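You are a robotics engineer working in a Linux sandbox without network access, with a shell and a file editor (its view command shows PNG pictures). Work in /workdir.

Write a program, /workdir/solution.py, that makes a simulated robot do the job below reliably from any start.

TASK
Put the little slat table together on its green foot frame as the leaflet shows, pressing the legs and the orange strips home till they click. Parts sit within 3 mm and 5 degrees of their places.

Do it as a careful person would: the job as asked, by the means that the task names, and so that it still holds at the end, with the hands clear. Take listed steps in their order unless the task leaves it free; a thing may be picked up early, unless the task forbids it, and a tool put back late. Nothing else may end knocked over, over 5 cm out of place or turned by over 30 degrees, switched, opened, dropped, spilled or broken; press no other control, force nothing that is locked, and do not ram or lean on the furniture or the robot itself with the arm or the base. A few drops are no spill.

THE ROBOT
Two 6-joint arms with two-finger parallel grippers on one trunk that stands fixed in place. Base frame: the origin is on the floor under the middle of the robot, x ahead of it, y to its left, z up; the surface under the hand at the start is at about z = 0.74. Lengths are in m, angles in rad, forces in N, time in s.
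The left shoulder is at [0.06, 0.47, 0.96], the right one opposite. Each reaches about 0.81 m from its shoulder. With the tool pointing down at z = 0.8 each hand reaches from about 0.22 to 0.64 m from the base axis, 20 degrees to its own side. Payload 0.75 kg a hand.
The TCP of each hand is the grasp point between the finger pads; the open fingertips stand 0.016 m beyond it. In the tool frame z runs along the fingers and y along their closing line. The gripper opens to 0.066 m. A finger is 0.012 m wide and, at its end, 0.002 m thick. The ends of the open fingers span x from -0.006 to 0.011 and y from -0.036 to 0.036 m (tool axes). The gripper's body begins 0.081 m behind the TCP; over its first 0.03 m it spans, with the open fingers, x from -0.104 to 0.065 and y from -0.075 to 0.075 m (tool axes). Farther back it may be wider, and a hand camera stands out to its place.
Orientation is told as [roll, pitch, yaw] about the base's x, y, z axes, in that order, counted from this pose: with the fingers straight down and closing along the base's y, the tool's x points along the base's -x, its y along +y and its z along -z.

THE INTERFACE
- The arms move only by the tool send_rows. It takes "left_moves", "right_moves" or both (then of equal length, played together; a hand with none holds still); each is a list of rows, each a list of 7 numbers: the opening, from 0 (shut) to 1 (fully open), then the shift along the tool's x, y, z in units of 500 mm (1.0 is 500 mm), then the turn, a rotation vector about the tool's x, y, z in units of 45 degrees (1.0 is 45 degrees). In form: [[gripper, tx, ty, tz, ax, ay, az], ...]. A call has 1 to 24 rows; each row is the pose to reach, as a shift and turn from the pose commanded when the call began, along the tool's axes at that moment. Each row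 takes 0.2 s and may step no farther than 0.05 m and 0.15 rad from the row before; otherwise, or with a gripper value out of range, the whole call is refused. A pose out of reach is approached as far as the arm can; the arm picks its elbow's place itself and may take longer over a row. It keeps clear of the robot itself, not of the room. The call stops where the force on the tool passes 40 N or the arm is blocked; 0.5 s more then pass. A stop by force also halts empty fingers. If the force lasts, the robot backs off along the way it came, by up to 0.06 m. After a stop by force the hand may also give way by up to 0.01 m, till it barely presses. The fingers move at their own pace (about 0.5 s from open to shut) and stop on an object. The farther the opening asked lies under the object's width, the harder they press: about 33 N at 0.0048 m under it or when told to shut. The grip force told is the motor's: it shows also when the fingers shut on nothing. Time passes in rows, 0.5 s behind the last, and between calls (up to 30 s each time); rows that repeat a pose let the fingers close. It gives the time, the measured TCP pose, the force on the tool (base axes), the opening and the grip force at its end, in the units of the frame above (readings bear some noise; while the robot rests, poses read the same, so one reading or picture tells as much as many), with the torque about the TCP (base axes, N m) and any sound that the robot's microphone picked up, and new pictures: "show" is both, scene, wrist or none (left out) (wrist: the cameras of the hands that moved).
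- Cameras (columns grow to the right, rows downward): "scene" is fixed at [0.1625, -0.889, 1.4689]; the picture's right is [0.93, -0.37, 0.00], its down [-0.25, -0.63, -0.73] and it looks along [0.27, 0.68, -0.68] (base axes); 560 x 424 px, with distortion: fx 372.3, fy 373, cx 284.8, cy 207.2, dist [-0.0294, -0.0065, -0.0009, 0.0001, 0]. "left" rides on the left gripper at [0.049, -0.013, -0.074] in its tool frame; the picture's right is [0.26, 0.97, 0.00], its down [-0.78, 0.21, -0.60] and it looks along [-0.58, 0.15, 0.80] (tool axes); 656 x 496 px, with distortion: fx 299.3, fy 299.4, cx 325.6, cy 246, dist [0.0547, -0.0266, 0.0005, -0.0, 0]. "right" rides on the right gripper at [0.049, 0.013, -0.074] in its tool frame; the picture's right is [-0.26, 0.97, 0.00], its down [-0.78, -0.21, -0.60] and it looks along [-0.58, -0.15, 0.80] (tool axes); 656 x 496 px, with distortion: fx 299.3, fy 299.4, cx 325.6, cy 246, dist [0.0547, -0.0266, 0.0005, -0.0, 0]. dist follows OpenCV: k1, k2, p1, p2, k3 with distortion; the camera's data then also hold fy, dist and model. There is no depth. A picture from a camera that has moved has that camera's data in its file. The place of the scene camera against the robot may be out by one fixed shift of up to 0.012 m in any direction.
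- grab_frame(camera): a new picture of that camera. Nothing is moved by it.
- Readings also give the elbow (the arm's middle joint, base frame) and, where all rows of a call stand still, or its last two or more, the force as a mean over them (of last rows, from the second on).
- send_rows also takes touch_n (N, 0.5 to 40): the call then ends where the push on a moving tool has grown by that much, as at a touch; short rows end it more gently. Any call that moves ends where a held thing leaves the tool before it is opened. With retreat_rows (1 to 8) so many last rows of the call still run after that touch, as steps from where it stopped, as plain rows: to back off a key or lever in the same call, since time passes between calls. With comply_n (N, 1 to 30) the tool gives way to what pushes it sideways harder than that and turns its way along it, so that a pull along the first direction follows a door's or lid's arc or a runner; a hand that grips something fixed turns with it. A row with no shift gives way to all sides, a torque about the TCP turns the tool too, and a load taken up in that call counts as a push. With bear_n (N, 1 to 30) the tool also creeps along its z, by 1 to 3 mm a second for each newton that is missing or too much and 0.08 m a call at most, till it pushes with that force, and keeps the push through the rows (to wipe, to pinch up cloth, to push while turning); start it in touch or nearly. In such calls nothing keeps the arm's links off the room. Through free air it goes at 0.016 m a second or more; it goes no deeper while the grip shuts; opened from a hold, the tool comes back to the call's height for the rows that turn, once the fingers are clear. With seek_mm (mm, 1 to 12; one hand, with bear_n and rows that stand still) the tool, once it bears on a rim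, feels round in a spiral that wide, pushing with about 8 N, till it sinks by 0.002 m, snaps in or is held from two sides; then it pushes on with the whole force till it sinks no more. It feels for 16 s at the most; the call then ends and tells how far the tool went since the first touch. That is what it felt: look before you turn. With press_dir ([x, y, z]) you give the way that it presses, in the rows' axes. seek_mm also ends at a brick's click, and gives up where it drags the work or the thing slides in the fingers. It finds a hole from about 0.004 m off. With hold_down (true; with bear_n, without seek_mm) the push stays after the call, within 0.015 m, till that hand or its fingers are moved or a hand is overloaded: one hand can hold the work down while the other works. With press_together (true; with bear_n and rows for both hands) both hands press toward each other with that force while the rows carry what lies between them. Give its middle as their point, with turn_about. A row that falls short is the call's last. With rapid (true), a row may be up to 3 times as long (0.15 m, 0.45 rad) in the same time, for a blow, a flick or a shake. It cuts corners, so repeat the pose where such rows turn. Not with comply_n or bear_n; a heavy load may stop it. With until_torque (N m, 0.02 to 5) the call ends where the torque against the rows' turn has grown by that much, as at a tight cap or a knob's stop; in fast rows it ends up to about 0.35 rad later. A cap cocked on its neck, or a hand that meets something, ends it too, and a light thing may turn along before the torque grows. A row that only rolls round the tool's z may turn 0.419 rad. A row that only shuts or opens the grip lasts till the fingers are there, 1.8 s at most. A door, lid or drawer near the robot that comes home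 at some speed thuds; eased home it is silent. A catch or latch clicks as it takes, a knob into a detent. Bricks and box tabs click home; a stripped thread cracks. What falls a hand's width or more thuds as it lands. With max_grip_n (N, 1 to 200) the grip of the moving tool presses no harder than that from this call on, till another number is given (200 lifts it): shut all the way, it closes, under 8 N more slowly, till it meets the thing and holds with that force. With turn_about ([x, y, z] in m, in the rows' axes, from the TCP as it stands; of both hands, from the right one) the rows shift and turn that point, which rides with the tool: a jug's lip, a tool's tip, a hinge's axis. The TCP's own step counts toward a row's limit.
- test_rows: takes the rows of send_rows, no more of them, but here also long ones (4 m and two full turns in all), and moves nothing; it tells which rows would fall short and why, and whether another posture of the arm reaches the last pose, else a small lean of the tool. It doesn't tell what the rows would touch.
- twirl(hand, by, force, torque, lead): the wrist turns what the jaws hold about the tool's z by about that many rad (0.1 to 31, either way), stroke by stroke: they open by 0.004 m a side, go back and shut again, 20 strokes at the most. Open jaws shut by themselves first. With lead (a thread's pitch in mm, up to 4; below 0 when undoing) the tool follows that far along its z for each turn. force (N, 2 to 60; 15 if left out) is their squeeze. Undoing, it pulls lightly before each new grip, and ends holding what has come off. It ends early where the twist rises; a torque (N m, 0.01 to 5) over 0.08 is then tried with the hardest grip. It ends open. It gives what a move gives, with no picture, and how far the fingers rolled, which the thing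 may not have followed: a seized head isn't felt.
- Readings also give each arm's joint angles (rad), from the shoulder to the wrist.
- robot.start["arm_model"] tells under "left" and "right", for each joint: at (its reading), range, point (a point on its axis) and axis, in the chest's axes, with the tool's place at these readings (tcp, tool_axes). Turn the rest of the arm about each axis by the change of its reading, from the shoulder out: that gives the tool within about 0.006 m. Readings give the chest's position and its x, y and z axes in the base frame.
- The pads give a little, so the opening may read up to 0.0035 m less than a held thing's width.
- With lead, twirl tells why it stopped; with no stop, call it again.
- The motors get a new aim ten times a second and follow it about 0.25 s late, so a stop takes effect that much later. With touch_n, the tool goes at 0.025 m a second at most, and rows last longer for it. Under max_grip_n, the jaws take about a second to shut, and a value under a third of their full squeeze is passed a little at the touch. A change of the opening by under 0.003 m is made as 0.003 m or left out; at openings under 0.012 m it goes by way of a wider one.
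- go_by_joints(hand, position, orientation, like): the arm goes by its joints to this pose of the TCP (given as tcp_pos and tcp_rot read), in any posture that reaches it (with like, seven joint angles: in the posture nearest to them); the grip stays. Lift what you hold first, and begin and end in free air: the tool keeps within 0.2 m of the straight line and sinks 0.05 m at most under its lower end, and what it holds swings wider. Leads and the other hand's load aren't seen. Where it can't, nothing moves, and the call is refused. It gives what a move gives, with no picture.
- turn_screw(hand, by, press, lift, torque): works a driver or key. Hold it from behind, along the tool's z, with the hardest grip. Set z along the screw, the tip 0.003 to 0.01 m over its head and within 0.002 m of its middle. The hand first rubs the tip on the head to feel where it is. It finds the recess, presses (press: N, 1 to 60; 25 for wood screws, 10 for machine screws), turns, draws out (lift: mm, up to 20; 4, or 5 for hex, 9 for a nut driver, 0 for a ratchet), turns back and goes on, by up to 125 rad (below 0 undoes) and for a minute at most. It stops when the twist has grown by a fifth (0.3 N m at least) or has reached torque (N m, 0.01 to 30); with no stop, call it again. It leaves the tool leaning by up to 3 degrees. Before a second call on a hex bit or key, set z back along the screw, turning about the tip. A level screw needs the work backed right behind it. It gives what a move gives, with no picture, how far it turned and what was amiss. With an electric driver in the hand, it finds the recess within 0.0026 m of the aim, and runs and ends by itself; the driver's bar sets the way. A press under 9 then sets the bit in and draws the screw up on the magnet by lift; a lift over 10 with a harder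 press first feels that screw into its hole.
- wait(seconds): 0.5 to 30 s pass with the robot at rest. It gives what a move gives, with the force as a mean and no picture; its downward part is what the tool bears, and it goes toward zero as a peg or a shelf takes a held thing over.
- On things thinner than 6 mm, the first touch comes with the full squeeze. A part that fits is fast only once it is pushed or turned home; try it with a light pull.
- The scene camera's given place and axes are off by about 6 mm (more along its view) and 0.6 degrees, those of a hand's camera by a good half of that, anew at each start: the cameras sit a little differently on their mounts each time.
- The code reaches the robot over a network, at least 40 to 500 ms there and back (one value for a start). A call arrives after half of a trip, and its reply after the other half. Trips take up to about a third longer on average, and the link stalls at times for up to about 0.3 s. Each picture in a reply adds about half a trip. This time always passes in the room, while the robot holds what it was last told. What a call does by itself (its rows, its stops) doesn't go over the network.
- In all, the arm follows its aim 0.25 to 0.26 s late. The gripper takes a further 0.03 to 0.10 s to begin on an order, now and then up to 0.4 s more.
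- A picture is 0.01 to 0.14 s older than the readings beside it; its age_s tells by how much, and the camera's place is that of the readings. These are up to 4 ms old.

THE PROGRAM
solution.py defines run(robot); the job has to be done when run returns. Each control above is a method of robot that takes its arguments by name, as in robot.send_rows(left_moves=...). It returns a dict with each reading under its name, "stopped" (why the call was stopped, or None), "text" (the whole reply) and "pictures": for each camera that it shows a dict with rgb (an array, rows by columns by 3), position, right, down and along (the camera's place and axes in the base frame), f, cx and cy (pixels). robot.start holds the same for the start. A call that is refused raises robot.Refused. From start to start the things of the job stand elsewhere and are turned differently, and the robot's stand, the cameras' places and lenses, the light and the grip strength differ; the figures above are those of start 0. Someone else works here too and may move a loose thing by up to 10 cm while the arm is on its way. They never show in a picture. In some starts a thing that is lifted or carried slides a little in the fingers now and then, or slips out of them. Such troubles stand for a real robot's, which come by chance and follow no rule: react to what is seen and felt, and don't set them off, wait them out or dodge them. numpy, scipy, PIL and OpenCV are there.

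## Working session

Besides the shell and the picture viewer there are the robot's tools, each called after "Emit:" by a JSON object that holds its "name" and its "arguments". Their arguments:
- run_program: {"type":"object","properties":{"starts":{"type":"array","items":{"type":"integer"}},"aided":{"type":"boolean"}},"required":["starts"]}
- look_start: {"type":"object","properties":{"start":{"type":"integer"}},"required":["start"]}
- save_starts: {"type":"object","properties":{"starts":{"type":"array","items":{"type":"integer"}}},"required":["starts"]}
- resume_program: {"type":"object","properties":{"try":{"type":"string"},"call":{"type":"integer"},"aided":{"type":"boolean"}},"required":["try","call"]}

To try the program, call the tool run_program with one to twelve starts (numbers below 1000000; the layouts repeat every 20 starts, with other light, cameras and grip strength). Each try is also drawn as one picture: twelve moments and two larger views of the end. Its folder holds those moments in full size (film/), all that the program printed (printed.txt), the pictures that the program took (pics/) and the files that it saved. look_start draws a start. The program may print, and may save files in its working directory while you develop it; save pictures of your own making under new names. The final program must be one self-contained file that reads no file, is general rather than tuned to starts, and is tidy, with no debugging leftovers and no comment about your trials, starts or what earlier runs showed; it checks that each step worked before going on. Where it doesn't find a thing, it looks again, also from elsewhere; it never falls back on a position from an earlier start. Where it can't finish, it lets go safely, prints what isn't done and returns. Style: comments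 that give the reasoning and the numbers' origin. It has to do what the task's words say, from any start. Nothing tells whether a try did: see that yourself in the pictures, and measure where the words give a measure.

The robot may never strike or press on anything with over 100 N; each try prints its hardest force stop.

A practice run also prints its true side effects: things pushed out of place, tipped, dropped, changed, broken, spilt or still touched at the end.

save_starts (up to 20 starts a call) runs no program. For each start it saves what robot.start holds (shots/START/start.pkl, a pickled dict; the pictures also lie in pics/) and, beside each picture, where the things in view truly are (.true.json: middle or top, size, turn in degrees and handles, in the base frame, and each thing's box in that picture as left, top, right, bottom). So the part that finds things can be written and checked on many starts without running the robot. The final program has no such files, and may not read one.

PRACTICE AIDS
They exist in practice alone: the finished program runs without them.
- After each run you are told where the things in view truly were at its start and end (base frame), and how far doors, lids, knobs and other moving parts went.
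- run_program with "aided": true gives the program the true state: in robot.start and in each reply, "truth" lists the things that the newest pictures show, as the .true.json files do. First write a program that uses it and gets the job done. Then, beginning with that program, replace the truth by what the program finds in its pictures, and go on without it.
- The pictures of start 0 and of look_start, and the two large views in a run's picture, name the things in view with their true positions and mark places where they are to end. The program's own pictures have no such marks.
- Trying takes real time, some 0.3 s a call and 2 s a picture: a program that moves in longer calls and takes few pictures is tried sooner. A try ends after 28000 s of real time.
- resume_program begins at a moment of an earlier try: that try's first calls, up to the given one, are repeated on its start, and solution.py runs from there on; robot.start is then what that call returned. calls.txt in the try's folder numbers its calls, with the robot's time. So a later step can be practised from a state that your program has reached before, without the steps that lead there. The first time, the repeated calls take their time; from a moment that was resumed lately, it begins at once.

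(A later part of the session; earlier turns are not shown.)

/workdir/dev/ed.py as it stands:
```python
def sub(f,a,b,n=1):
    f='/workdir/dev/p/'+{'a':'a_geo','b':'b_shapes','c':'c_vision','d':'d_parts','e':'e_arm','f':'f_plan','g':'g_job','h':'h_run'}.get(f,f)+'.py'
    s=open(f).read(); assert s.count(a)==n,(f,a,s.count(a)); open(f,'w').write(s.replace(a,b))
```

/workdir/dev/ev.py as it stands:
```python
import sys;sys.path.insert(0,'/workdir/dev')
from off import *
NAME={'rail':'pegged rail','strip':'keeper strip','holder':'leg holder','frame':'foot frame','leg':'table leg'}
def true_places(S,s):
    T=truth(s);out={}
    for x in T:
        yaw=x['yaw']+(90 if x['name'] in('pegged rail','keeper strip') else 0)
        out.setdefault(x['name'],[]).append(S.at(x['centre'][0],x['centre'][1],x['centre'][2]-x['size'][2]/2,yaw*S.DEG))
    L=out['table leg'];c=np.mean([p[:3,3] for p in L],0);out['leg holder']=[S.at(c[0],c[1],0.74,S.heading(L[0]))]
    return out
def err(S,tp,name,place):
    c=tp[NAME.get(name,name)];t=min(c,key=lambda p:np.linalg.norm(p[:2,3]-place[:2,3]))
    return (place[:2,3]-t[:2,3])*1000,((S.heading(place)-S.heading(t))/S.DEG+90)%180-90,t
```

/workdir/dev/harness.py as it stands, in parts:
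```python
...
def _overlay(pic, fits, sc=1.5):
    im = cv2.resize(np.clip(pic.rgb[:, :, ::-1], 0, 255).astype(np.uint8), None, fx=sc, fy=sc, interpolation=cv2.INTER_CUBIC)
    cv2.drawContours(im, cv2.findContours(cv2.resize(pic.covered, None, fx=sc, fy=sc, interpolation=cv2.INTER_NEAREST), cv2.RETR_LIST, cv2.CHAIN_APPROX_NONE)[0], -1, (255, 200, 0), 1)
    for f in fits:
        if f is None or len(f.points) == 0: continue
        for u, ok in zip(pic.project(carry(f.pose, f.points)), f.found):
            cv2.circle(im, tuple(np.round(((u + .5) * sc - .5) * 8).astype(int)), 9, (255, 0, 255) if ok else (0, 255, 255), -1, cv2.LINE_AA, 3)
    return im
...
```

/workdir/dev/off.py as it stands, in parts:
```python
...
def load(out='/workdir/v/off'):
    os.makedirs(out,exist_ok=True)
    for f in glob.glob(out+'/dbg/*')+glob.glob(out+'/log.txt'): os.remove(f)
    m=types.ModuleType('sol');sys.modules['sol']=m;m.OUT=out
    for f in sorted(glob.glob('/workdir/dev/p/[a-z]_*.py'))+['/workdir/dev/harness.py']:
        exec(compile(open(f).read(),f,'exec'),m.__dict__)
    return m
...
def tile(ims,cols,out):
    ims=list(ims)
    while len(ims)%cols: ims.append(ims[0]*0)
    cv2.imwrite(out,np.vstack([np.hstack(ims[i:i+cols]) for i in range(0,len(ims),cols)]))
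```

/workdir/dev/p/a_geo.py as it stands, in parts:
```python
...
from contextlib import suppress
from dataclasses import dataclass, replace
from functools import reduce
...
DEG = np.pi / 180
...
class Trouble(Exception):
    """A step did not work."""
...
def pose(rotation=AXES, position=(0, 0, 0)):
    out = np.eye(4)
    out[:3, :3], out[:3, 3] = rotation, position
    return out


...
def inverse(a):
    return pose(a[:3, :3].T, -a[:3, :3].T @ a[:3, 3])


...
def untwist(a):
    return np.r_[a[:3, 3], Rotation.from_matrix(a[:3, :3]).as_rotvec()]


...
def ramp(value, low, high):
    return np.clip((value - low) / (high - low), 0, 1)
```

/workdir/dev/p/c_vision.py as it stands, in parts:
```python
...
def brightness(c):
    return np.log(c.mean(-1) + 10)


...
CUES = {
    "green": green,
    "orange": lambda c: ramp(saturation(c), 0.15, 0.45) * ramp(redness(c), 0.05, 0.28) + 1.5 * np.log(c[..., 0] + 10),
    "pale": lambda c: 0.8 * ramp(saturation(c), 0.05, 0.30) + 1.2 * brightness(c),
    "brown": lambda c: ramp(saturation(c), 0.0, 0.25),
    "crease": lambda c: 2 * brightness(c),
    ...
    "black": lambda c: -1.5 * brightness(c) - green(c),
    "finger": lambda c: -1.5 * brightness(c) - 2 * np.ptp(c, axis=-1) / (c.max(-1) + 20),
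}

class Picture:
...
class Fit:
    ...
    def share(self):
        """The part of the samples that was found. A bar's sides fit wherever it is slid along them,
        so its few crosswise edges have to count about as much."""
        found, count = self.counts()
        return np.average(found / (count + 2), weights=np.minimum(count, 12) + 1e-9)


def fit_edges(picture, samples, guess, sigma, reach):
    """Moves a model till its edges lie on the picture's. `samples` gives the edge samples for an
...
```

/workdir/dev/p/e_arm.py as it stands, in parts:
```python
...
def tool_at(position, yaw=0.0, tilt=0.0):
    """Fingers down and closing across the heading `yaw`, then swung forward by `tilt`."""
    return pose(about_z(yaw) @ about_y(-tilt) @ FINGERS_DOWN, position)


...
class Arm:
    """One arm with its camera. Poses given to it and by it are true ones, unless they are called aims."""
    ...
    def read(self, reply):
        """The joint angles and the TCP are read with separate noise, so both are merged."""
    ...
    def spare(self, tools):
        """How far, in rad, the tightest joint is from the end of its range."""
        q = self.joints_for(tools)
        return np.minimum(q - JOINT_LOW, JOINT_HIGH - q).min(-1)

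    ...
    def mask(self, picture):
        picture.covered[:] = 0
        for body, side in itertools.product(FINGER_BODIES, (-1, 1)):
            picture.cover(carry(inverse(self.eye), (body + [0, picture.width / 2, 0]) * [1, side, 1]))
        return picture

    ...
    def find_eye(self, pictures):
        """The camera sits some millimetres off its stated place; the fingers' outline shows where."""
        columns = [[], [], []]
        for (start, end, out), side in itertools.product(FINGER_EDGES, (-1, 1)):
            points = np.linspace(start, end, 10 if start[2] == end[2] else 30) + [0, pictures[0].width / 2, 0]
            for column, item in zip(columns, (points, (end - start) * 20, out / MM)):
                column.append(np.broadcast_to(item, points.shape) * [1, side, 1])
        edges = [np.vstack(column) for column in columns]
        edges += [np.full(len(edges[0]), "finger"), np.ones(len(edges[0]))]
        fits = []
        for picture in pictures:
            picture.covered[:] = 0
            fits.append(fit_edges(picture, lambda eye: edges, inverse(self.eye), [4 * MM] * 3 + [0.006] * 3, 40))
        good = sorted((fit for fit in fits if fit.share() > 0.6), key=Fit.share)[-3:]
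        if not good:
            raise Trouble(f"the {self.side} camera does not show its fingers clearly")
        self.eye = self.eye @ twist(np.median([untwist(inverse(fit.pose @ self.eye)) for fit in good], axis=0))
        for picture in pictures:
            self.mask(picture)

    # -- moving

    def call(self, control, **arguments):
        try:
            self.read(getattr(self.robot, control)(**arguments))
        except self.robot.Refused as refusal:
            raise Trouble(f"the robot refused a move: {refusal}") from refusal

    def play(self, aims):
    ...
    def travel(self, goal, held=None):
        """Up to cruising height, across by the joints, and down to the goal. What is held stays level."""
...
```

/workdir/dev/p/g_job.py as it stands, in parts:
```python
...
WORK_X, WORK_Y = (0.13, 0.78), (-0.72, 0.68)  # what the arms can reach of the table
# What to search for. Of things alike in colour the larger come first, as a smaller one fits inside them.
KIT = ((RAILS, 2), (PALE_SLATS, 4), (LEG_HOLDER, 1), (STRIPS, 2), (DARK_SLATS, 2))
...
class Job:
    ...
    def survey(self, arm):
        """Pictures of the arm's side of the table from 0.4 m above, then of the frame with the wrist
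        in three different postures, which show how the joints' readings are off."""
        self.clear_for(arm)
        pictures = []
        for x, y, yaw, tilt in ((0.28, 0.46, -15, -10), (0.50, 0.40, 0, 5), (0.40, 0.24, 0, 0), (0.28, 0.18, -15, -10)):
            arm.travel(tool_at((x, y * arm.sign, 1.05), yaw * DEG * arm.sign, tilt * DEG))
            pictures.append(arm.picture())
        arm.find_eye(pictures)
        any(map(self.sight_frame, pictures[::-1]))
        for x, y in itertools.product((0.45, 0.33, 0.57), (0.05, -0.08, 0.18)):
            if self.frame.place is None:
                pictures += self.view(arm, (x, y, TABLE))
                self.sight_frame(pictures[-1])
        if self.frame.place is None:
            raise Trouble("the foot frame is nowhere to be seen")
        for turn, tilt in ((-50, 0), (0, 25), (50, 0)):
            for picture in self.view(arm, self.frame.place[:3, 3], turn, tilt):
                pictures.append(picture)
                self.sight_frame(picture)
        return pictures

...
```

```bash
cd /workdir; cat dev/off.py; cat runs/024_start415/log.txt | cut -c1-200; grep -v nudge runs/024_start416/log.txt | grep -E -A14 "errors|HOLD dark" | cut -c1-250 | head -60
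```

```text
"""offline helpers: load all parts + harness as a module, replay a record"""
import sys,types,glob,pickle,os,json
import numpy as np,cv2
def load(out='/workdir/v/off'):
    os.makedirs(out,exist_ok=True)
    for f in glob.glob(out+'/dbg/*')+glob.glob(out+'/log.txt'): os.remove(f)
    m=types.ModuleType('sol');sys.modules['sol']=m;m.OUT=out
    for f in sorted(glob.glob('/workdir/dev/p/[a-z]_*.py'))+['/workdir/dev/harness.py']:
        exec(compile(open(f).read(),f,'exec'),m.__dict__)
    return m
def replay(S,run,upto=10**9):
    S.REC.clear()
    rec=pickle.load(open(f'/workdir/runs/{run}/rec.pkl','rb'))
    return S.Recorder(None,rec,min(upto,len(rec['calls'])))
def truth(s):
    allt={}
    for c in ['scene','left','right']:
        for x in json.load(open(f'/workdir/shots/{s%20}/pics/000_{c}.true.json'))['things']:
            allt[(x['name'],tuple(x['centre']))]=x
    return list(allt.values())
def tile(ims,cols,out):
    ims=list(ims)
    while len(ims)%cols: ims.append(ims[0]*0)
    cv2.imwrite(out,np.vstack([np.hstack(ims[i:i+cols]) for i in range(0,len(ims),cols)]))
#29 GAVE UP Traceback (most recent call last):
  File "solution.py", line 1639, in run
    job.get_bearings()
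    ~~~~~~~~~~~~~~~~^^
  File "solution.py", line 1267, in get_bearings
    pictures = self.survey(self.right) + self.survey(self.left)
                                         ~~~~~~~~~~~^^^^^^^^^^^
  File "solution.py", line 1223, in survey
    arm.find_eye(pictures)
    ~~~~~~~~~~~~^^^^^^^^^^
  File "solution.py", line 695, in find_eye
    raise Trouble(f"the {self.side} camera does not show its fingers clearly")
<run_path>.Trouble: the left camera does not show its fingers clearly
 
#30 END 43 
#35 errors [array([-13.2, -6.6, 4.7, 68.3, 5.2, 2.7, -0.1, 0.6, -0.4, -2.0, -0.7, 0.0, 2.6, -1.7, 0.2]), array([5.7, -12.6, 14.2, -0.9, 1.0, -58.3, 1.7, -2.5, -3.3, 5.2, -0.4, -0.6, -2.6, 1.7, 2.2])] 
#35 CHECKPOINT 
#35 site 275 24.1 
#35 SITE [300.2 -64.2] -0.038477685657927634 [332.0 -62.0] 110.0 ['rail'] 
#35 spot 104 0.5 [440.0 -385.0] 
#35 HOLD rail 0.7 right [-45.2 87.3] 
#39 look rail 293 [94.4 94.9 93.8 0.0] [0.7 0.8 1.2 -4.1 -2.7 -1.6] [002]
#41 look rail 287 [87.8 88.8 86.8 0.0] [-0.1 0.2 0.4 -0.9 0.8 2.8] [003]
#43 look rail 280 [80.8 75.6 85.9 0.0] [-0.9 -0.7 -0.6 -1.1 3.0 0.0] [004]
#46 gripped 21.2 [0.4 0.3 0.1 -4.7 -0.4 -4.3] 
#48 STOPPED stopped in row 4 (right hand): the held thing left the tool; the commanded pose is now the measured one 
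#48 TROUBLE the right arm stopped: stopped in row 4 (right hand): the held thing left the tool; the commanded pose is now the measured one 
#54 top [005]
#54 search rail 0.85 [367.0 -192.0] 170 1 
#54 again rail [367.3 -193.6 740.7 -3.0 -4.8 2974.5] [006]
--
#313 HOLD dark slat 1.3 left [-63.2 87.3] 
#316 look dark slat 169 [71.5 60.1 82.9 0.0] [-0.7 0.7 -0.1 -0.2 -1.3 -1.8] [073]
#318 look dark slat 163 [71.0 62.0 80.0 0.0] [0.1 0.3 0.2 -0.1 -1.0 0.5] [074]
#320 look dark slat 160 [69.8 61.0 78.6 0.0] [0.1 -0.0 -0.1 -0.3 -1.3 -0.1] [075]
#321 TROUBLE the left hand has met something 
#325 top [076]
#325 search dark slat 0.66 [358.0 324.0] 170 1 
#325 again dark slat [360.6 324.9 751.8 6.7 -2.8 2957.7] [077]
#325 HOLD dark slat 0.8 left [-63.2 87.3] 
#327 look dark slat 171 [77.5 63.0 91.9 0.0] [-0.2 0.4 0.4 -0.2 -1.8 0.8] [078]
#329 look dark slat 163 [75.7 61.3 90.0 0.0] [-0.3 0.2 -0.4 -0.4 -0.6 1.4] [079]
#331 look dark slat 162 [70.7 62.0 79.3 0.0] [0.2 0.0 -0.3 -0.6 -1.5 -1.2] [080]
#332 TROUBLE the left hand has met something 
#336 top [081]
#336 search dark slat 0.66 [358.0 324.0] 170 1 
#336 again dark slat [360.5 324.7 751.3 5.1 -1.2 2956.8] [082]
#336 HOLD dark slat 0.8 left [-63.2 87.3] 
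#338 look dark slat 172 [76.8 61.6 92.1 0.0] [-0.3 0.5 -0.0 -0.2 -1.6 1.1] [083]
#340 look dark slat 164 [70.1 62.8 77.4 0.0] [0.3 0.3 0.3 -0.3 -1.4 -0.3] [084]
#342 look dark slat 162 [67.1 58.4 75.9 0.0] [-0.0 0.1 -0.4 -0.4 0.5 1.2] [085]
#343 TROUBLE the left hand has met something 
#347 top [086]
#347 search dark slat 0.64 [358.0 324.0] 170 1 
#347 again dark slat [361.4 324.4 753.2 18.1 0.8 2955.6] [087]
#347 HOLD dark slat 0.8 left [-63.2 87.3] 
#349 look dark slat 172 [78.2 61.6 94.7 0.0] [-0.6 0.6 0.3 -0.3 -0.9 2.0] [088]
#351 look dark slat 164 [71.7 62.8 80.6 0.0] [-0.1 0.3 -0.1 -0.5 -1.5 -0.5] [089]
#353 look dark slat 163 [70.7 61.3 80.0 0.0] [0.2 0.0 -0.3 -0.3 -1.0 0.9] [090]
#354 TROUBLE the left hand has met something 
#358 top [091]
#358 search dark slat 0.64 [358.0 324.0] 170 1 
#358 again dark slat [361.4 324.4 751.7 3.8 0.5 2956.2] [092]
#358 HOLD dark slat 0.8 left [-63.2 87.3] 
#360 look dark slat 172 [79.3 63.8 94.7 0.0] [-0.2 0.6 0.1 -0.4 -1.3 1.2] [093]
#362 look dark slat 166 [73.8 62.8 84.8 0.0] [0.0 0.1 -0.1 -0.4 -0.9 -0.6] [094]
#364 look dark slat 162 [72.4 62.0 82.8 0.0] [0.3 -0.1 -0.4 -0.4 -0.7 0.1] [095]
#365 TROUBLE the left hand has met something 
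#369 top [096]
#369 search dark slat 0.65 [361.0 324.0] 170 1 
#369 again dark slat [362.1 324.0 751.4 2.0 -0.1 2954.9] [097]
#369 HOLD dark slat 0.8 left [-63.2 87.3] 
#371 look dark slat 172 [72.5 60.9 84.2 0.0] [-0.2 1.0 0.3 0.0 -2.6 0.4] [098]
#373 look dark slat 165 [70.1 62.0 78.1 0.0] [0.2 -0.2 0.1 -0.3 -0.1 0.3] [099]
#375 look dark slat 163 [68.6 60.6 76.7 0.0] [-0.1 0.4 -0.6 -0.4 -0.5 0.4] [100]
```

```bash
cd /workdir; cat > dev/t_eye.py <<'E'
import sys;sys.path.insert(0,'/workdir/dev')
from ev import *
import json
from PIL import Image
S=load('/workdir/v/off'+sys.argv[1]);np.set_printoptions(precision=1,suppress=True,linewidth=200)
def pics(run,side,n=4):
    fs=[f for f in sorted(glob.glob(f'/workdir/runs/{run}/pics/*_{side}.png')) if '/000_' not in f][:n]
    out=[]
    for f in fs:
        d=json.load(open(f[:-4]+'.json'));d['rgb']=np.array(Image.open(f).convert('RGB'));p=S.Picture(d);p.width=0.066;out.append(p)
    return out
class R: 
    start=pickle.load(open('/workdir/shots/0/start.pkl','rb'))
if __name__=='__main__':
  ims=[]
  for run in sorted(os.path.basename(d) for p in sys.argv[2:] for d in glob.glob('/workdir/runs/'+p)):
    for side in ('left','right'):
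        arm=S.Arm(R,side);P=pics(run,side);e0=arm.eye.copy();F=[];fe=S.fit_edges
        def spy(*a): f=fe(*a);F.append(f);return f
        S.fit_edges=spy
        try: arm.find_eye(P)
        except S.Trouble as e: pass
        S.fit_edges=fe
        print(run,side[0],'eye',S.untwist(S.inverse(e0)@arm.eye)*1000,'|',' '.join('%d:%s'%(f.share()*100,(S.untwist(S.inverse(f.pose@e0))[:3]*1000).round(1)) for f in F))
        if side=='left':
            for p,f in zip(P,F): p.covered[:]=0;ims.append(S._overlay(p,[f],1)[200:,:])
  tile(ims[:8],2,'/workdir/v/t.png')
E
python dev/t_eye.py 0 '024_start415' '024_start416' '023_*'
```

```text
023_start402 l eye [-1.4 -0.2  0.9 -1.7  3.1  8.8] | 91:[-1.2 -0.2  0.8] 84:[-1.2 -0.2  0.8] 90:[-1.4 -0.2  0.9] 90:[-1.4 -0.3  0.9]
023_start402 r eye [-0.9 -1.  -3.6 -1.4  0.6 -3.4] | 92:[-0.9 -1.  -3.6] 86:[-0.9 -1.  -3.6] 88:[-1.  -0.9 -3.6] 81:[-1.  -1.  -3.6]
023_start403 l eye [-1.9 -0.2  4.2 -1.6 -1.2  5.4] | 91:[-1.9 -0.2  4.2] 82:[-2.  -0.2  4.2] 89:[-1.9 -0.2  4.2] 81:[-1.9 -0.1  4.2]
023_start403 r eye [-0.5 -0.3 -1.5 -2.2 -0.8  1.3] | 92:[-0.5 -0.3 -1.5] 84:[-0.5 -0.4 -1.5] 92:[-0.5 -0.3 -1.5] 94:[-0.5 -0.4 -1.5]
023_start405 l eye [-2.   0.2  0.3  3.8  2.9 -3. ] | 83:[-1.9  0.1  0.3] 83:[-1.8  0.2  0.3] 94:[-2.   0.2  0.3] 90:[-2.   0.1  0.3]
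023_start405 r eye [-0.5  0.2 -5.2  1.  -2.7  3.2] | 86:[-0.5  0.3 -5.2] 84:[-0.6  0.3 -5.2] 92:[-0.6  0.2 -5.1] 92:[-0.5  0.2 -5.2]
023_start406 l eye [ 4.6  1.5  2.   0.9  2.7 -0.4] | 35:[ 2.3  3.7 -8.6] 82:[4.8 1.5 2. ] 92:[4.6 1.5 2. ] 86:[4.5 1.5 2.1]
023_start406 r eye [ 1.5  1.8 -1.4 -2.3 -1.3  0.6] | 93:[ 1.5  1.8 -1.4] 90:[ 1.5  1.8 -1.4] 93:[ 1.5  1.8 -1.4] 94:[ 1.5  1.8 -1.4]
023_start408 l eye [-0.1 -1.3 -4.7  0.8  0.5  6.9] | 87:[-0.1 -1.3 -4.7] 38:[ 2.7 -3.5  2.8] 92:[-0.1 -1.3 -4.7] 75:[-0.1 -1.3 -4.6]
023_start408 r eye [-1.6  1.2 -0.8 -1.6  5.3  1. ] | 83:[-1.6  1.2 -0.8] 86:[-1.3  1.3 -0.8] 93:[-1.6  1.2 -0.8] 92:[-1.6  1.2 -0.8]
023_start409 l eye [-1.2 -0.8  2.4  2.   2.   2.4] | 67:[-1.2 -0.7  2.4] 89:[-1.2 -0.8  2.4] 92:[-1.2 -0.8  2.4] 90:[-1.2 -0.7  2.4]
023_start409 r eye [-2.3 -2.   1.8 -6.  -2.2  6. ] | 93:[-2.3 -1.9  1.8] 86:[-2.4 -2.   1.8] 91:[-2.3 -2.   1.8] 94:[-2.3 -2.   1.8]
023_start411 l eye [ 3.7 -1.6  1.7  1.9  2.8 -2.3] | 93:[ 3.6 -1.6  1.7] 86:[ 3.7 -1.6  1.6] 62:[ 3.7 -1.6  1.7] 89:[ 3.7 -1.6  1.7]
023_start411 r eye [ 0.3  0.3  1.1 -0.4  0.3  0.8] | 93:[0.3 0.3 1.1] 90:[0.2 0.3 1.1] 92:[0.3 0.3 1.1] 94:[0.3 0.3 1.1]
023_start412 l eye [ 1.6  1.1 -3.1  1.   0.7  1.1] | 81:[ 1.7  1.1 -3. ] 88:[ 1.6  1.1 -3.1] 90:[ 1.6  1.1 -3.1] 91:[ 1.6  1.1 -3.1]
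023_start412 r eye [ 2.7  1.2 -0.9 -2.7 -2.1  0.7] | 92:[ 2.7  1.2 -1. ] 88:[ 2.5  1.3 -1. ] 94:[ 2.7  1.3 -0.9] 94:[ 2.7  1.2 -0.9]
023_start414 l eye [-2.2  1.2  4.3  4.2  0.4 -1.6] | 87:[-2.2  1.2  4.3] 87:[-2.2  1.2  4.3] 90:[-2.1  1.2  4.3] 82:[-2.1  1.2  4.3]
023_start414 r eye [-0.6 -0.9  8.1 -0.6 -0.1  4.9] | 91:[-0.6 -0.8  8.1] 82:[-0.6 -0.9  8.1] 80:[-0.6 -0.7  8.1] 91:[-0.5 -0.9  8.1]
023_start415 l eye [ 2.8 -5.8  1.1 -2.6 -3.7 16.9] | 42:[ 2.5 -6.   1.4] 61:[ 2.8 -5.8  1.1] 41:[ 2.8 -5.9  1.7] 27:[ 0.9  3.2 -7.3]
023_start415 r eye [ 1.1  0.3  3.1 -3.4  2.6  3.2] | 93:[1.1 0.3 3.1] 84:[1.3 0.3 3.2] 88:[1.1 0.3 3.2] 92:[1.1 0.3 3.1]
023_start416 l eye [-1.1  0.9  1.7 -1.1 -7.1  9.8] | 65:[-1.1  0.8  1.7] 65:[-1.1  1.   1.5] 66:[-0.9  0.9  1.8] 53:[-0.9  0.9  1.7]
023_start416 r eye [ 2.2  2.2 -2.6 -1.7  2.2 -5.5] | 84:[ 2.2  2.2 -2.6] 88:[ 2.3  2.2 -2.6] 92:[ 2.2  2.2 -2.6] 85:[ 2.2  2.2 -2.6]
023_start418 l eye [-2.4 -0.8 -0.4  3.8  0.3  2.1] | 90:[-2.4 -0.8 -0.4] 85:[-2.4 -0.7 -0.5] 91:[-2.4 -0.8 -0.4] 88:[-2.6 -0.9 -0.3]
023_start418 r eye [-0.4  2.9  5.9 -1.   0.7  0.8] | 89:[-0.4  2.9  5.9] 82:[-0.4  2.8  6. ] 92:[-0.4  2.8  5.9] 82:[-0.5  2.9  5.9]
024_start415 l eye [0. 0. 0. 0. 0. 0.] | 37:[ 2.5 -6.   1.4] 57:[ 2.8 -5.8  1.1] 41:[ 2.7 -6.   1.7] 29:[ 1.   3.6 -7.8]
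024_start415 r eye [ 1.1  0.3  3.1 -3.4  2.8  3.2] | 93:[1.2 0.3 3.1] 84:[1.3 0.2 3.2] 88:[1.1 0.3 3.2] 90:[1.1 0.3 3.1]
024_start416 l eye [-1.   0.9  1.6 -1.  -7.3 10. ] | 66:[-1.   0.8  1.7] 65:[-1.1  0.9  1.6] 63:[-0.9  0.9  1.8] 69:[-1.   0.9  1.6]
024_start416 r eye [ 2.2  2.2 -2.6 -1.8  2.2 -5.5] | 84:[ 2.2  2.2 -2.6] 89:[ 2.3  2.1 -2.6] 94:[ 2.2  2.2 -2.6] 87:[ 2.2  2.2 -2.6]
```

View /workdir/v/t.png

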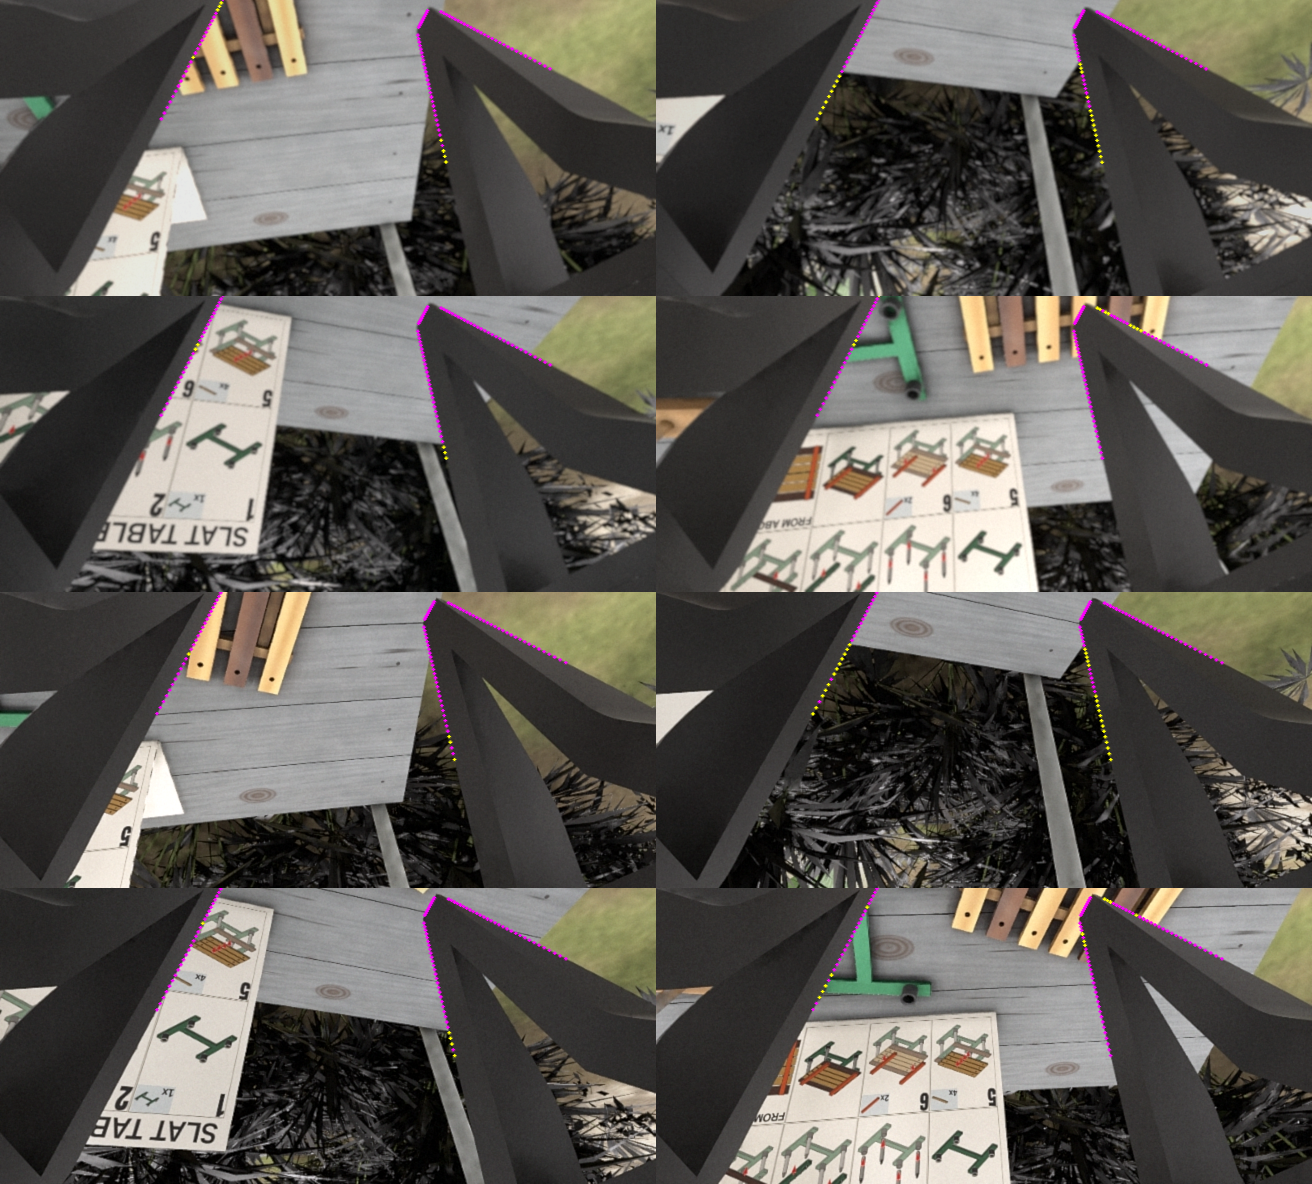

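```bash
cd /workdir; python dev/t_eye.py 0 '024_start415' '024_start416' >/dev/null; cp v/t.png v/t2.png; for s in 415 416 414; do cat runs/023_start$s/pics/029_left.json | head -c 900; echo; done
```

```text
{"position": [0.2394, 0.4554, 1.1302], "right": [0.0043, 0.999, 0.0455], "down": [0.891, -0.0245, 0.4535], "along": [0.4541, 0.0386, -0.8901], "f": 299.3, "cx": 325.6, "cy": 246.0, "fy": 299.4, "dist": [0.0547, -0.0266, 0.0005, -0.0, 0], "model": "radial", "age_s": 0.036}
{"position": [0.2401, 0.4566, 1.1303], "right": [0.0086, 0.999, 0.0447], "down": [0.8913, -0.028, 0.4526], "along": [0.4533, 0.036, -0.8906], "f": 299.3, "cx": 325.6, "cy": 246.0, "fy": 299.4, "dist": [0.0547, -0.0266, 0.0005, -0.0, 0], "model": "radial", "age_s": 0.063}
cat: runs/023_start414/pics/029_left.json: No such file or directory
```

View /workdir/v/t2.png

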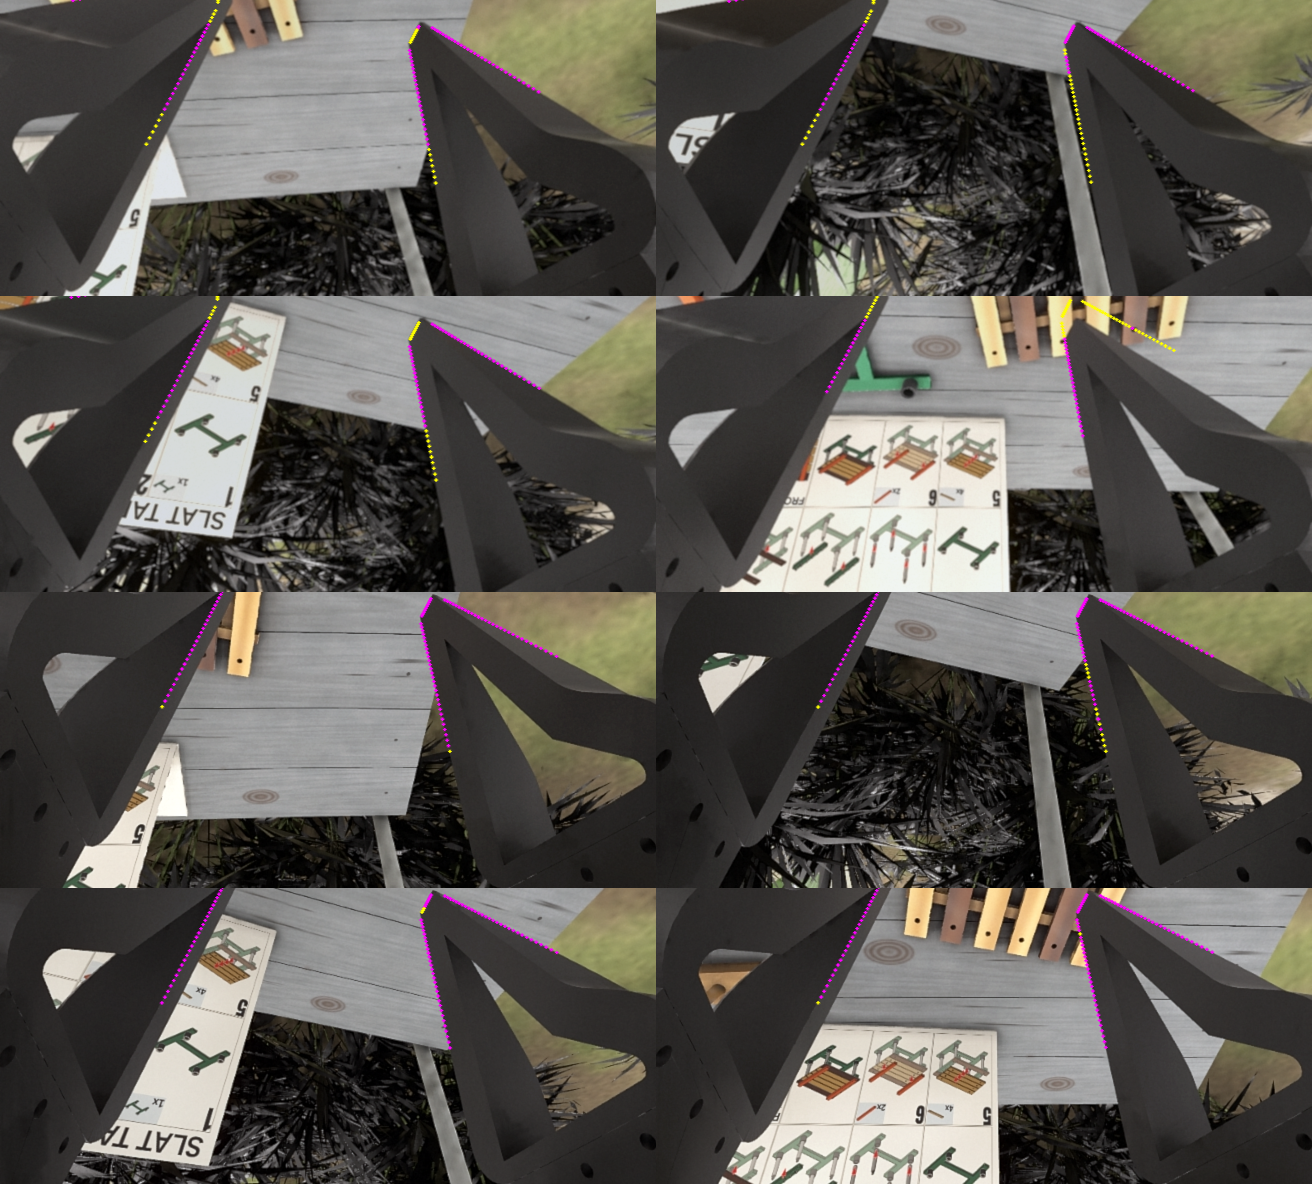

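```bash
cd /workdir; cat > /tmp/comp.py <<'E'
import sys;sys.argv=['','0'];sys.path.insert(0,'/workdir/dev')
from t_eye import *
ims=[]
for run,side in [('024_start415','left'),('024_start416','left'),('023_start414','right'),('023_start406','left'),('023_start408','left'),('023_start411','left')]:
    P=pics(run,side);st=np.array([p.rgb for p in P]);k=st.mean(-1).argmax(0)
    c=np.take_along_axis(st,k[None,:,:,None],0)[0]
    ims.append(np.clip(c[100:400,:,::-1],0,255).astype(np.uint8))
    print(run,side,c[260,120:260:6].mean(-1).round(),c[260,390:520:6].mean(-1).round())
tile(ims,2,'/workdir/v/t.png')
E
python /tmp/comp.py
```

```text
024_start415 left [ 60.  59.  63.  63.  65.  65.  66.  55.  43.  44.  43.  43.  78.  80. 205. 213. 213. 147. 151. 161. 160. 163. 160. 176.] [167. 172. 167. 164.  68.  66.  65.  63.  66.  64.  63.  62.  67.  80.  81.  81. 121. 163. 165. 165. 172. 175.]
024_start416 left [ 52.  52.  52.  43.  41.  41.  42.  42.  40.  42.  38.  37.  67.  69.  81. 114. 124. 114. 115. 196. 182. 205. 146. 143.] [168. 169. 171. 163. 160. 162. 208.  55.  56.  55.  36.  40.  55.  56.  55.  56.  55.  55.  56.  53.  54.  85.]
023_start414 right [ 77.  77.  75.  75.  75.  64.  63.  64.  65.  65.  67.  66.  64.  64.  62.  64.  65.  67. 157. 164. 159. 165. 169. 167.] [173. 170. 172. 173. 208. 204. 199. 152. 154. 157. 153. 159. 163. 162. 159.  75.  62.  59.  60.  51.  49.  52.]
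023_start406 left [ 43.  43.  39.  42.  56.  56.  56. 147. 239. 195. 209. 156. 158. 159. 150. 149. 153. 152. 147. 150. 216. 201. 193. 213.] [170. 169. 170.  52.  57.  53.  36.  41.  54.  50.  46.  50.  47.  49.  49.  46.  84.  77.  86.  82.  81.  86.]
023_start408 left [ 53.  53.  55.  58.  55.  53.  52.  50.  52.  50.  48.  69.  70. 144. 130. 182. 206. 226. 225. 208. 193. 165. 223. 220.] [172. 171. 171. 175. 139.  60.  59.  49.  57.  57.  57.  56.  56.  57.  55.  79.  82.  79.  83.  84. 149. 163.]
023_start411 left [ 43.  42.  42.  43.  42.  41.  68.  69.  71. 209. 229. 228. 229. 209. 217. 217. 214. 212. 169. 166. 178. 191. 192. 212.] [163. 162. 160.  64.  58.  57.  55.  58.  57.  56.  56.  55.  55.  56.  78.  78.  78.  76.  80. 168. 208. 189.]
```

View /workdir/v/t.png

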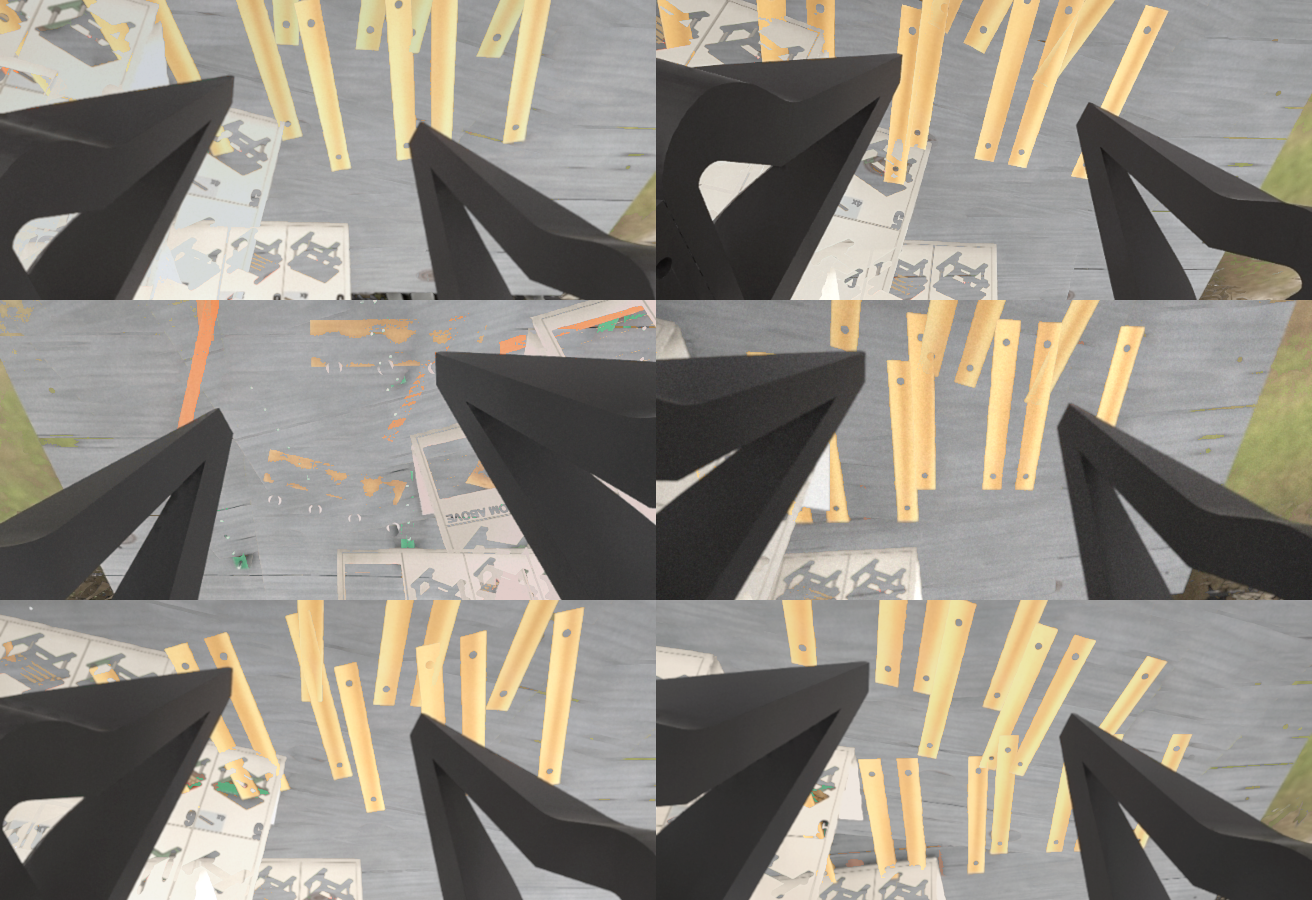

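```bash
cd /workdir; cat > /tmp/eye2.py <<'E'
import sys;n=int(sys.argv[1]);sys.path.insert(0,'/workdir/dev')
from t_eye import *
import itertools,copy
MM=.001
old=S.CUES['finger'];new=lambda c:1-S.ramp(c.mean(-1),90,130)
runs=sorted(glob.glob('/workdir/runs/0[12]*_start*'))
runs=[r for r in runs if int(os.path.basename(r)[:3])>=17]
for run in runs[n::2]:
  run=os.path.basename(run)
  for side in ('left','right'):
    P=pics(run,side)
    if len(P)<4 or not glob.glob(f'/workdir/runs/{run}/pics/01?_right.png'): continue
    arm=S.Arm(R,side);e0=arm.eye.copy();F=[];fe=S.fit_edges;A=[]
    def spy(*a): f=fe(*a);F.append(f);A.append(a);return f
    S.fit_edges=spy;S.CUES['finger']=old
    try: arm.find_eye(P)
    except S.Trouble as e: pass
    S.fit_edges=fe;S.CUES['finger']=new
    c=copy.copy(P[0]);c.rgb=np.max([p.rgb for p in P],0);c.covered=c.covered*0
    _,smp,g,sg,_=A[0]
    G=[fe(c,smp,g,sg,r) for r in (40,64)]
    b=max(G,key=S.Fit.share)
    d=S.untwist(b.pose@arm.eye)*1000
    print(run,side[0],'old %d'%(max(f.share() for f in F)*100),'new',[int(f.share()*100) for f in G],'eye',S.untwist(S.inverse(b.pose@e0))*1000,'diff',d,'!!' if np.abs(d[:3]).max()>.4 else '',flush=True)
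E
(python /tmp/eye2.py 0 > /tmp/e0 2>&1 & python /tmp/eye2.py 1 > /tmp/e1 2>&1; wait); cat /tmp/e0 /tmp/e1 | sort > /tmp/e; wc -l /tmp/e; grep '!!' /tmp/e; echo; head -12 /tmp/e; echo; awk '{print $6,$7}' /tmp/e | sort | uniq -c | sort -k2 | head -20
```

```text
90 /tmp/e
023_start415 l old 61 new [94, 94] eye [-0.1 -3.9 -5.9  2.   2.  -2.2] diff [ 2.9 -1.9  7.  -4.6 -5.7 19.1] !!
023_start416 l old 66 new [94, 94] eye [-3.9  2.9 -5.4  0.1 -1.  -3.6] diff [ 2.9 -2.   7.1 -1.2 -6.1 13.4] !!
024_start415 l old 57 new [94, 94] eye [-0.1 -3.9 -5.9  1.9  2.2 -2.2] diff [ 0.1  3.9  5.9 -1.9 -2.2  2.2] !!
024_start416 l old 69 new [94, 94] eye [-3.9  2.9 -5.4  0.  -1.  -3.6] diff [ 2.9 -2.   7.  -1.  -6.3 13.6] !!

019_start101 l old 94 new [94, 94] eye [-1.1  0.2 -1.7  3.2 -1.1  0.9] diff [-0.  -0.   0.  -0.   0.1 -0.3] 
019_start101 r old 92 new [94, 94] eye [ 0.1  2.7 -1.3 -1.6 -1.7  4.8] diff [-0.   0.  -0.   0.1  0.4  0.1] 
019_start118 l old 91 new [94, 94] eye [-0.7  0.7 -0.4 -1.8 -1.7  5.3] diff [-0.   0.   0.   0.1  0.1 -0. ] 
019_start118 r old 94 new [94, 94] eye [-0.5 -3.3 -0.9 -3.2 -1.4 -4.4] diff [ 0.   0.   0.  -0.  -0.1  0.2] 
019_start200 l old 92 new [94, 94] eye [-1.1  0.3  4.1 -1.4  3.7 -2.1] diff [ 0.   0.  -0.  -0.1  0.  -0.1] 
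019_start200 r old 93 new [94, 94] eye [-0.9 -2.3  5.1 -1.  -0.5 -4.5] diff [ 0.   0.  -0.   0.2 -0.2  0.1] 
019_start204 l old 92 new [94, 94] eye [ 2.2  0.3 -0.7  0.4  3.   0.2] diff [ 0.   0.  -0.   0.1 -0.3  0.1] 
019_start204 r old 94 new [94, 94] eye [ 0.6 -1.  -0.3 -0.2  4.1  5.5] diff [ 0.  -0.   0.   0.  -0.3 -0.1] 
019_start210 l old 91 new [94, 94] eye [ 1.6  2.7 -3.2 -6.2 -2.   5. ] diff [-0.   0.   0.   0.2  0.2  0. ] 
019_start210 r old 94 new [94, 94] eye [-2.5 -1.8  1.5  2.1 -4.  -2.8] diff [-0.   0.  -0.   0.1  0.4  0.1] 
019_start213 l old 94 new [94, 94] eye [-0.4 -4.4  2.2  1.9  0.3 -3.2] diff [-0.   0.  -0.   0.1  0.5 -0.1] 
019_start213 r old 94 new [94, 94] eye [ 0.3 -0.1  6.2 -2.7 -1.3 -2.2] diff [ 0.   0.  -0.   0.5 -0.   0.2] 

     90 [94, 94]
```

```bash
cd /workdir/dev; python - <<'E'
from ed import sub
sub('c','''    "finger": lambda c: -1.5 * brightness(c) - 2 * np.ptp(c, axis=-1) / (c.max(-1) + 20),
''','''    "finger": lambda c: 1 - ramp(c.mean(-1), 90, 130),  # even a finger's lit side stays under 90
''')
s=open('p/e_arm.py').read()
a=s.index('        fits = []\n        for picture in pictures:\n            picture.covered[:] = 0')
b=s.index('    # -- moving')
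s=s[:a]+'''        # Only the fingers are dark in all pictures, so the brightest of each pixel shows them clean.
        merged = copy(pictures[0])
        merged.rgb, merged.covered = np.max([picture.rgb for picture in pictures], axis=0), 0 * merged.covered
        fit = max((fit_edges(merged, lambda eye: edges, inverse(self.eye), [4 * MM] * 3 + [0.006] * 3, reach)
                   for reach in (40, 64)), key=Fit.share)
        if fit.share() < 0.8:
            return False
        self.eye = inverse(fit.pose)
        for picture in pictures:
            self.mask(picture)
        return True

'''+s[b:]
open('p/e_arm.py','w').write(s)
sub('e','''the fingers' outline shows where."""''','''the fingers' outline shows where.
        Tells whether it did."""''')
sub('a','from dataclasses','from copy import copy\nfrom dataclasses')
sub('g','''        for x, y, yaw, tilt in ((0.28, 0.46, -15, -10), (0.50, 0.40, 0, 5), (0.40, 0.24, 0, 0), (0.28, 0.18, -15, -10)):
            arm.travel(tool_at((x, y * arm.sign, 1.05), yaw * DEG * arm.sign, tilt * DEG))
            pictures.append(arm.picture())
        arm.find_eye(pictures)
''','''        for x, y, yaw, tilt in SURVEY:
            arm.travel(tool_at((x, y * arm.sign, 1.05), yaw * DEG * arm.sign, tilt * DEG))
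            pictures.append(arm.picture())
            if len(pictures) >= 4 and arm.find_eye(pictures):
                break
        else:
            raise Trouble(f"the {arm.side} camera does not show its fingers clearly")
''')
sub('g','''# What to search for.''','''# The left hand's x, y, yaw and tilt for a first look round. Four pictures cover its side; two are spare.
SURVEY = ((0.28, 0.46, -15, -10), (0.50, 0.40, 0, 5), (0.40, 0.24, 0, 0), (0.28, 0.18, -15, -10),
          (0.30, 0.32, -45, -15), (0.32, 0.36, -30, -20))
# What to search for.''')
E
cd ..; grep -v nudge runs/024_start412/log.txt | sed -n '/HOLD pale/,$p' | cut -c1-200 | tail -62
```

```text
#292 HOLD pale slat 0.4 left [-63.2 87.3] 
#294 look pale slat 172 [96.3 97.8 94.7 0.0] [0.1 -0.1 -0.9 -0.0 5.8 -0.0] [086]
#296 look pale slat 170 [96.5 98.6 94.4 0.0] [0.2 -0.2 -0.2 -0.3 -1.0 -0.6] [087]
#298 look pale slat 165 [88.8 96.4 81.2 0.0] [0.2 0.2 -0.4 -0.6 -1.0 0.9] [088]
#304 gripped 29.0 [-0.3 0.4 -0.3 0.1 -1.8 0.6] 
#308 in hand pale slat 153 [90.6 95.9 85.3 0.0] [-0.1 0.0 -0.6 0.1 65.1 1.0] [089]
#308 table 444 [66.2 68.1 70.0 60.5] [0.5 -0.3 2.0 -2.2 0.6 -0.5] [090]
#310 in hand pale slat 153 [92.1 95.9 88.2 0.0] [0.0 -0.0 0.1 -0.5 0.9 -0.0] [091]
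#310 table 483 [58.8 59.2 62.8 54.5] [0.0 -0.9 0.5 -3.2 1.4 1.3] [092]
#314 hover [0.1 -0.3 -2.4 -0.1 0.5 0.8] 
#318 engaged [-0.7 0.3 6.9 -6.7 -10.8 0.0] [-5.1 10.1 -1.1] 
#319 in hand pale slat 153 [87.5 92.7 82.4 0.0] [0.0 -0.0 0.0 -0.4 1.2 0.2] [093]
#319 table 484 [53.2 57.8 68.0 27.3] [-0.1 -0.1 -0.6 -0.7 -0.0 -0.7] [094]
#319 holes [0.9 -0.4 -5.3 0.9 -0.2 -7.6] 
#323 table 795 [70.5 57.0 69.6 84.8] [-0.3 0.3 0.1 -0.4 2.4 1.1] [095]
#323 sits pale slat 164 [84.5 94.9 74.2 0.0] [0.8 -0.4 -1.0 0.7 -0.2 -0.2] [096]
#323 CHECKPOINT 
#323 HOLD pale slat 0.4 left [-63.2 87.3] 
#325 look pale slat 172 [95.0 97.8 92.1 0.0] [0.7 -0.4 0.3 0.2 4.9 -1.9] [097]
#327 look pale slat 166 [94.0 97.1 90.9 0.0] [-0.6 -0.0 -0.3 -0.1 0.5 1.9] [098]
#329 look pale slat 165 [91.9 96.4 87.5 0.0] [0.3 -0.1 0.1 -0.5 -0.4 -0.6] [099]
#335 gripped 29.0 [1.5 -0.4 -0.4 7.1 -4.2 -3.5] 
#336 STOPPED stopped in row 4 (left hand): the held thing left the tool; the commanded pose is now the measured one 
#336 TROUBLE the left arm stopped: stopped in row 4 (left hand): the held thing left the tool; the commanded pose is now the measured one 
#342 top [100]
#342 search pale slat 0.78 [382.0 324.0] 174 1 
#342 again pale slat [384.7 324.2 753.3 20.1 4.1 3029.5] [101]
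#342 HOLD pale slat 0.5 left [-63.2 87.3] 
#344 look pale slat 172 [95.9 97.1 94.7 0.0] [-0.0 -0.8 0.2 0.2 4.7 -2.9] [102]
#346 look pale slat 169 [94.6 97.8 91.4 0.0] [-0.3 0.8 -0.7 -0.6 3.1 3.8] [103]
#348 look pale slat 166 [95.5 97.1 93.9 0.0] [0.3 -0.6 0.2 -0.6 -2.6 -3.0] [104]
#356 gripped 29.0 [0.7 0.1 0.1 -2.9 0.2 0.2] 
#358 STOPPED stopped in row 5 (left hand): the held thing left the tool; the commanded pose is now the measured one 
#358 TROUBLE the left arm stopped: stopped in row 5 (left hand): the held thing left the tool; the commanded pose is now the measured one 
#364 top [105]
#366 top [106]
#368 top [107]
#370 top [108]
#372 top [109]
#374 top [110]
#376 top [111]
#376 GAVE UP xception occurred:

Traceback (most recent call last):
  File "solution.py", line 1641, in run
    job.build()
    ~~~~~~~~~^^
  File "solution.py", line 1620, in build
    self.mount(kind, seat)
    ~~~~~~~~~~^^^^^^^^^^^^
  File "solution.py", line 1609, in mount
    self.recover(arm, thing)
    ~~~~~~~~~~~~^^^^^^^^^^^^
  File "solution.py", line 1410, in recover
    self.find_again(arm, thing)
    ~~~~~~~~~~~~~~~^^^^^^^^^^^^
  File "solution.py", line 1306, in find_again
    raise Trouble(f"the {thing.kind.name} is nowhere to be seen")
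<run_path>.Trouble: the pale slat is nowhere to be seen
 
#377 END 639 
```

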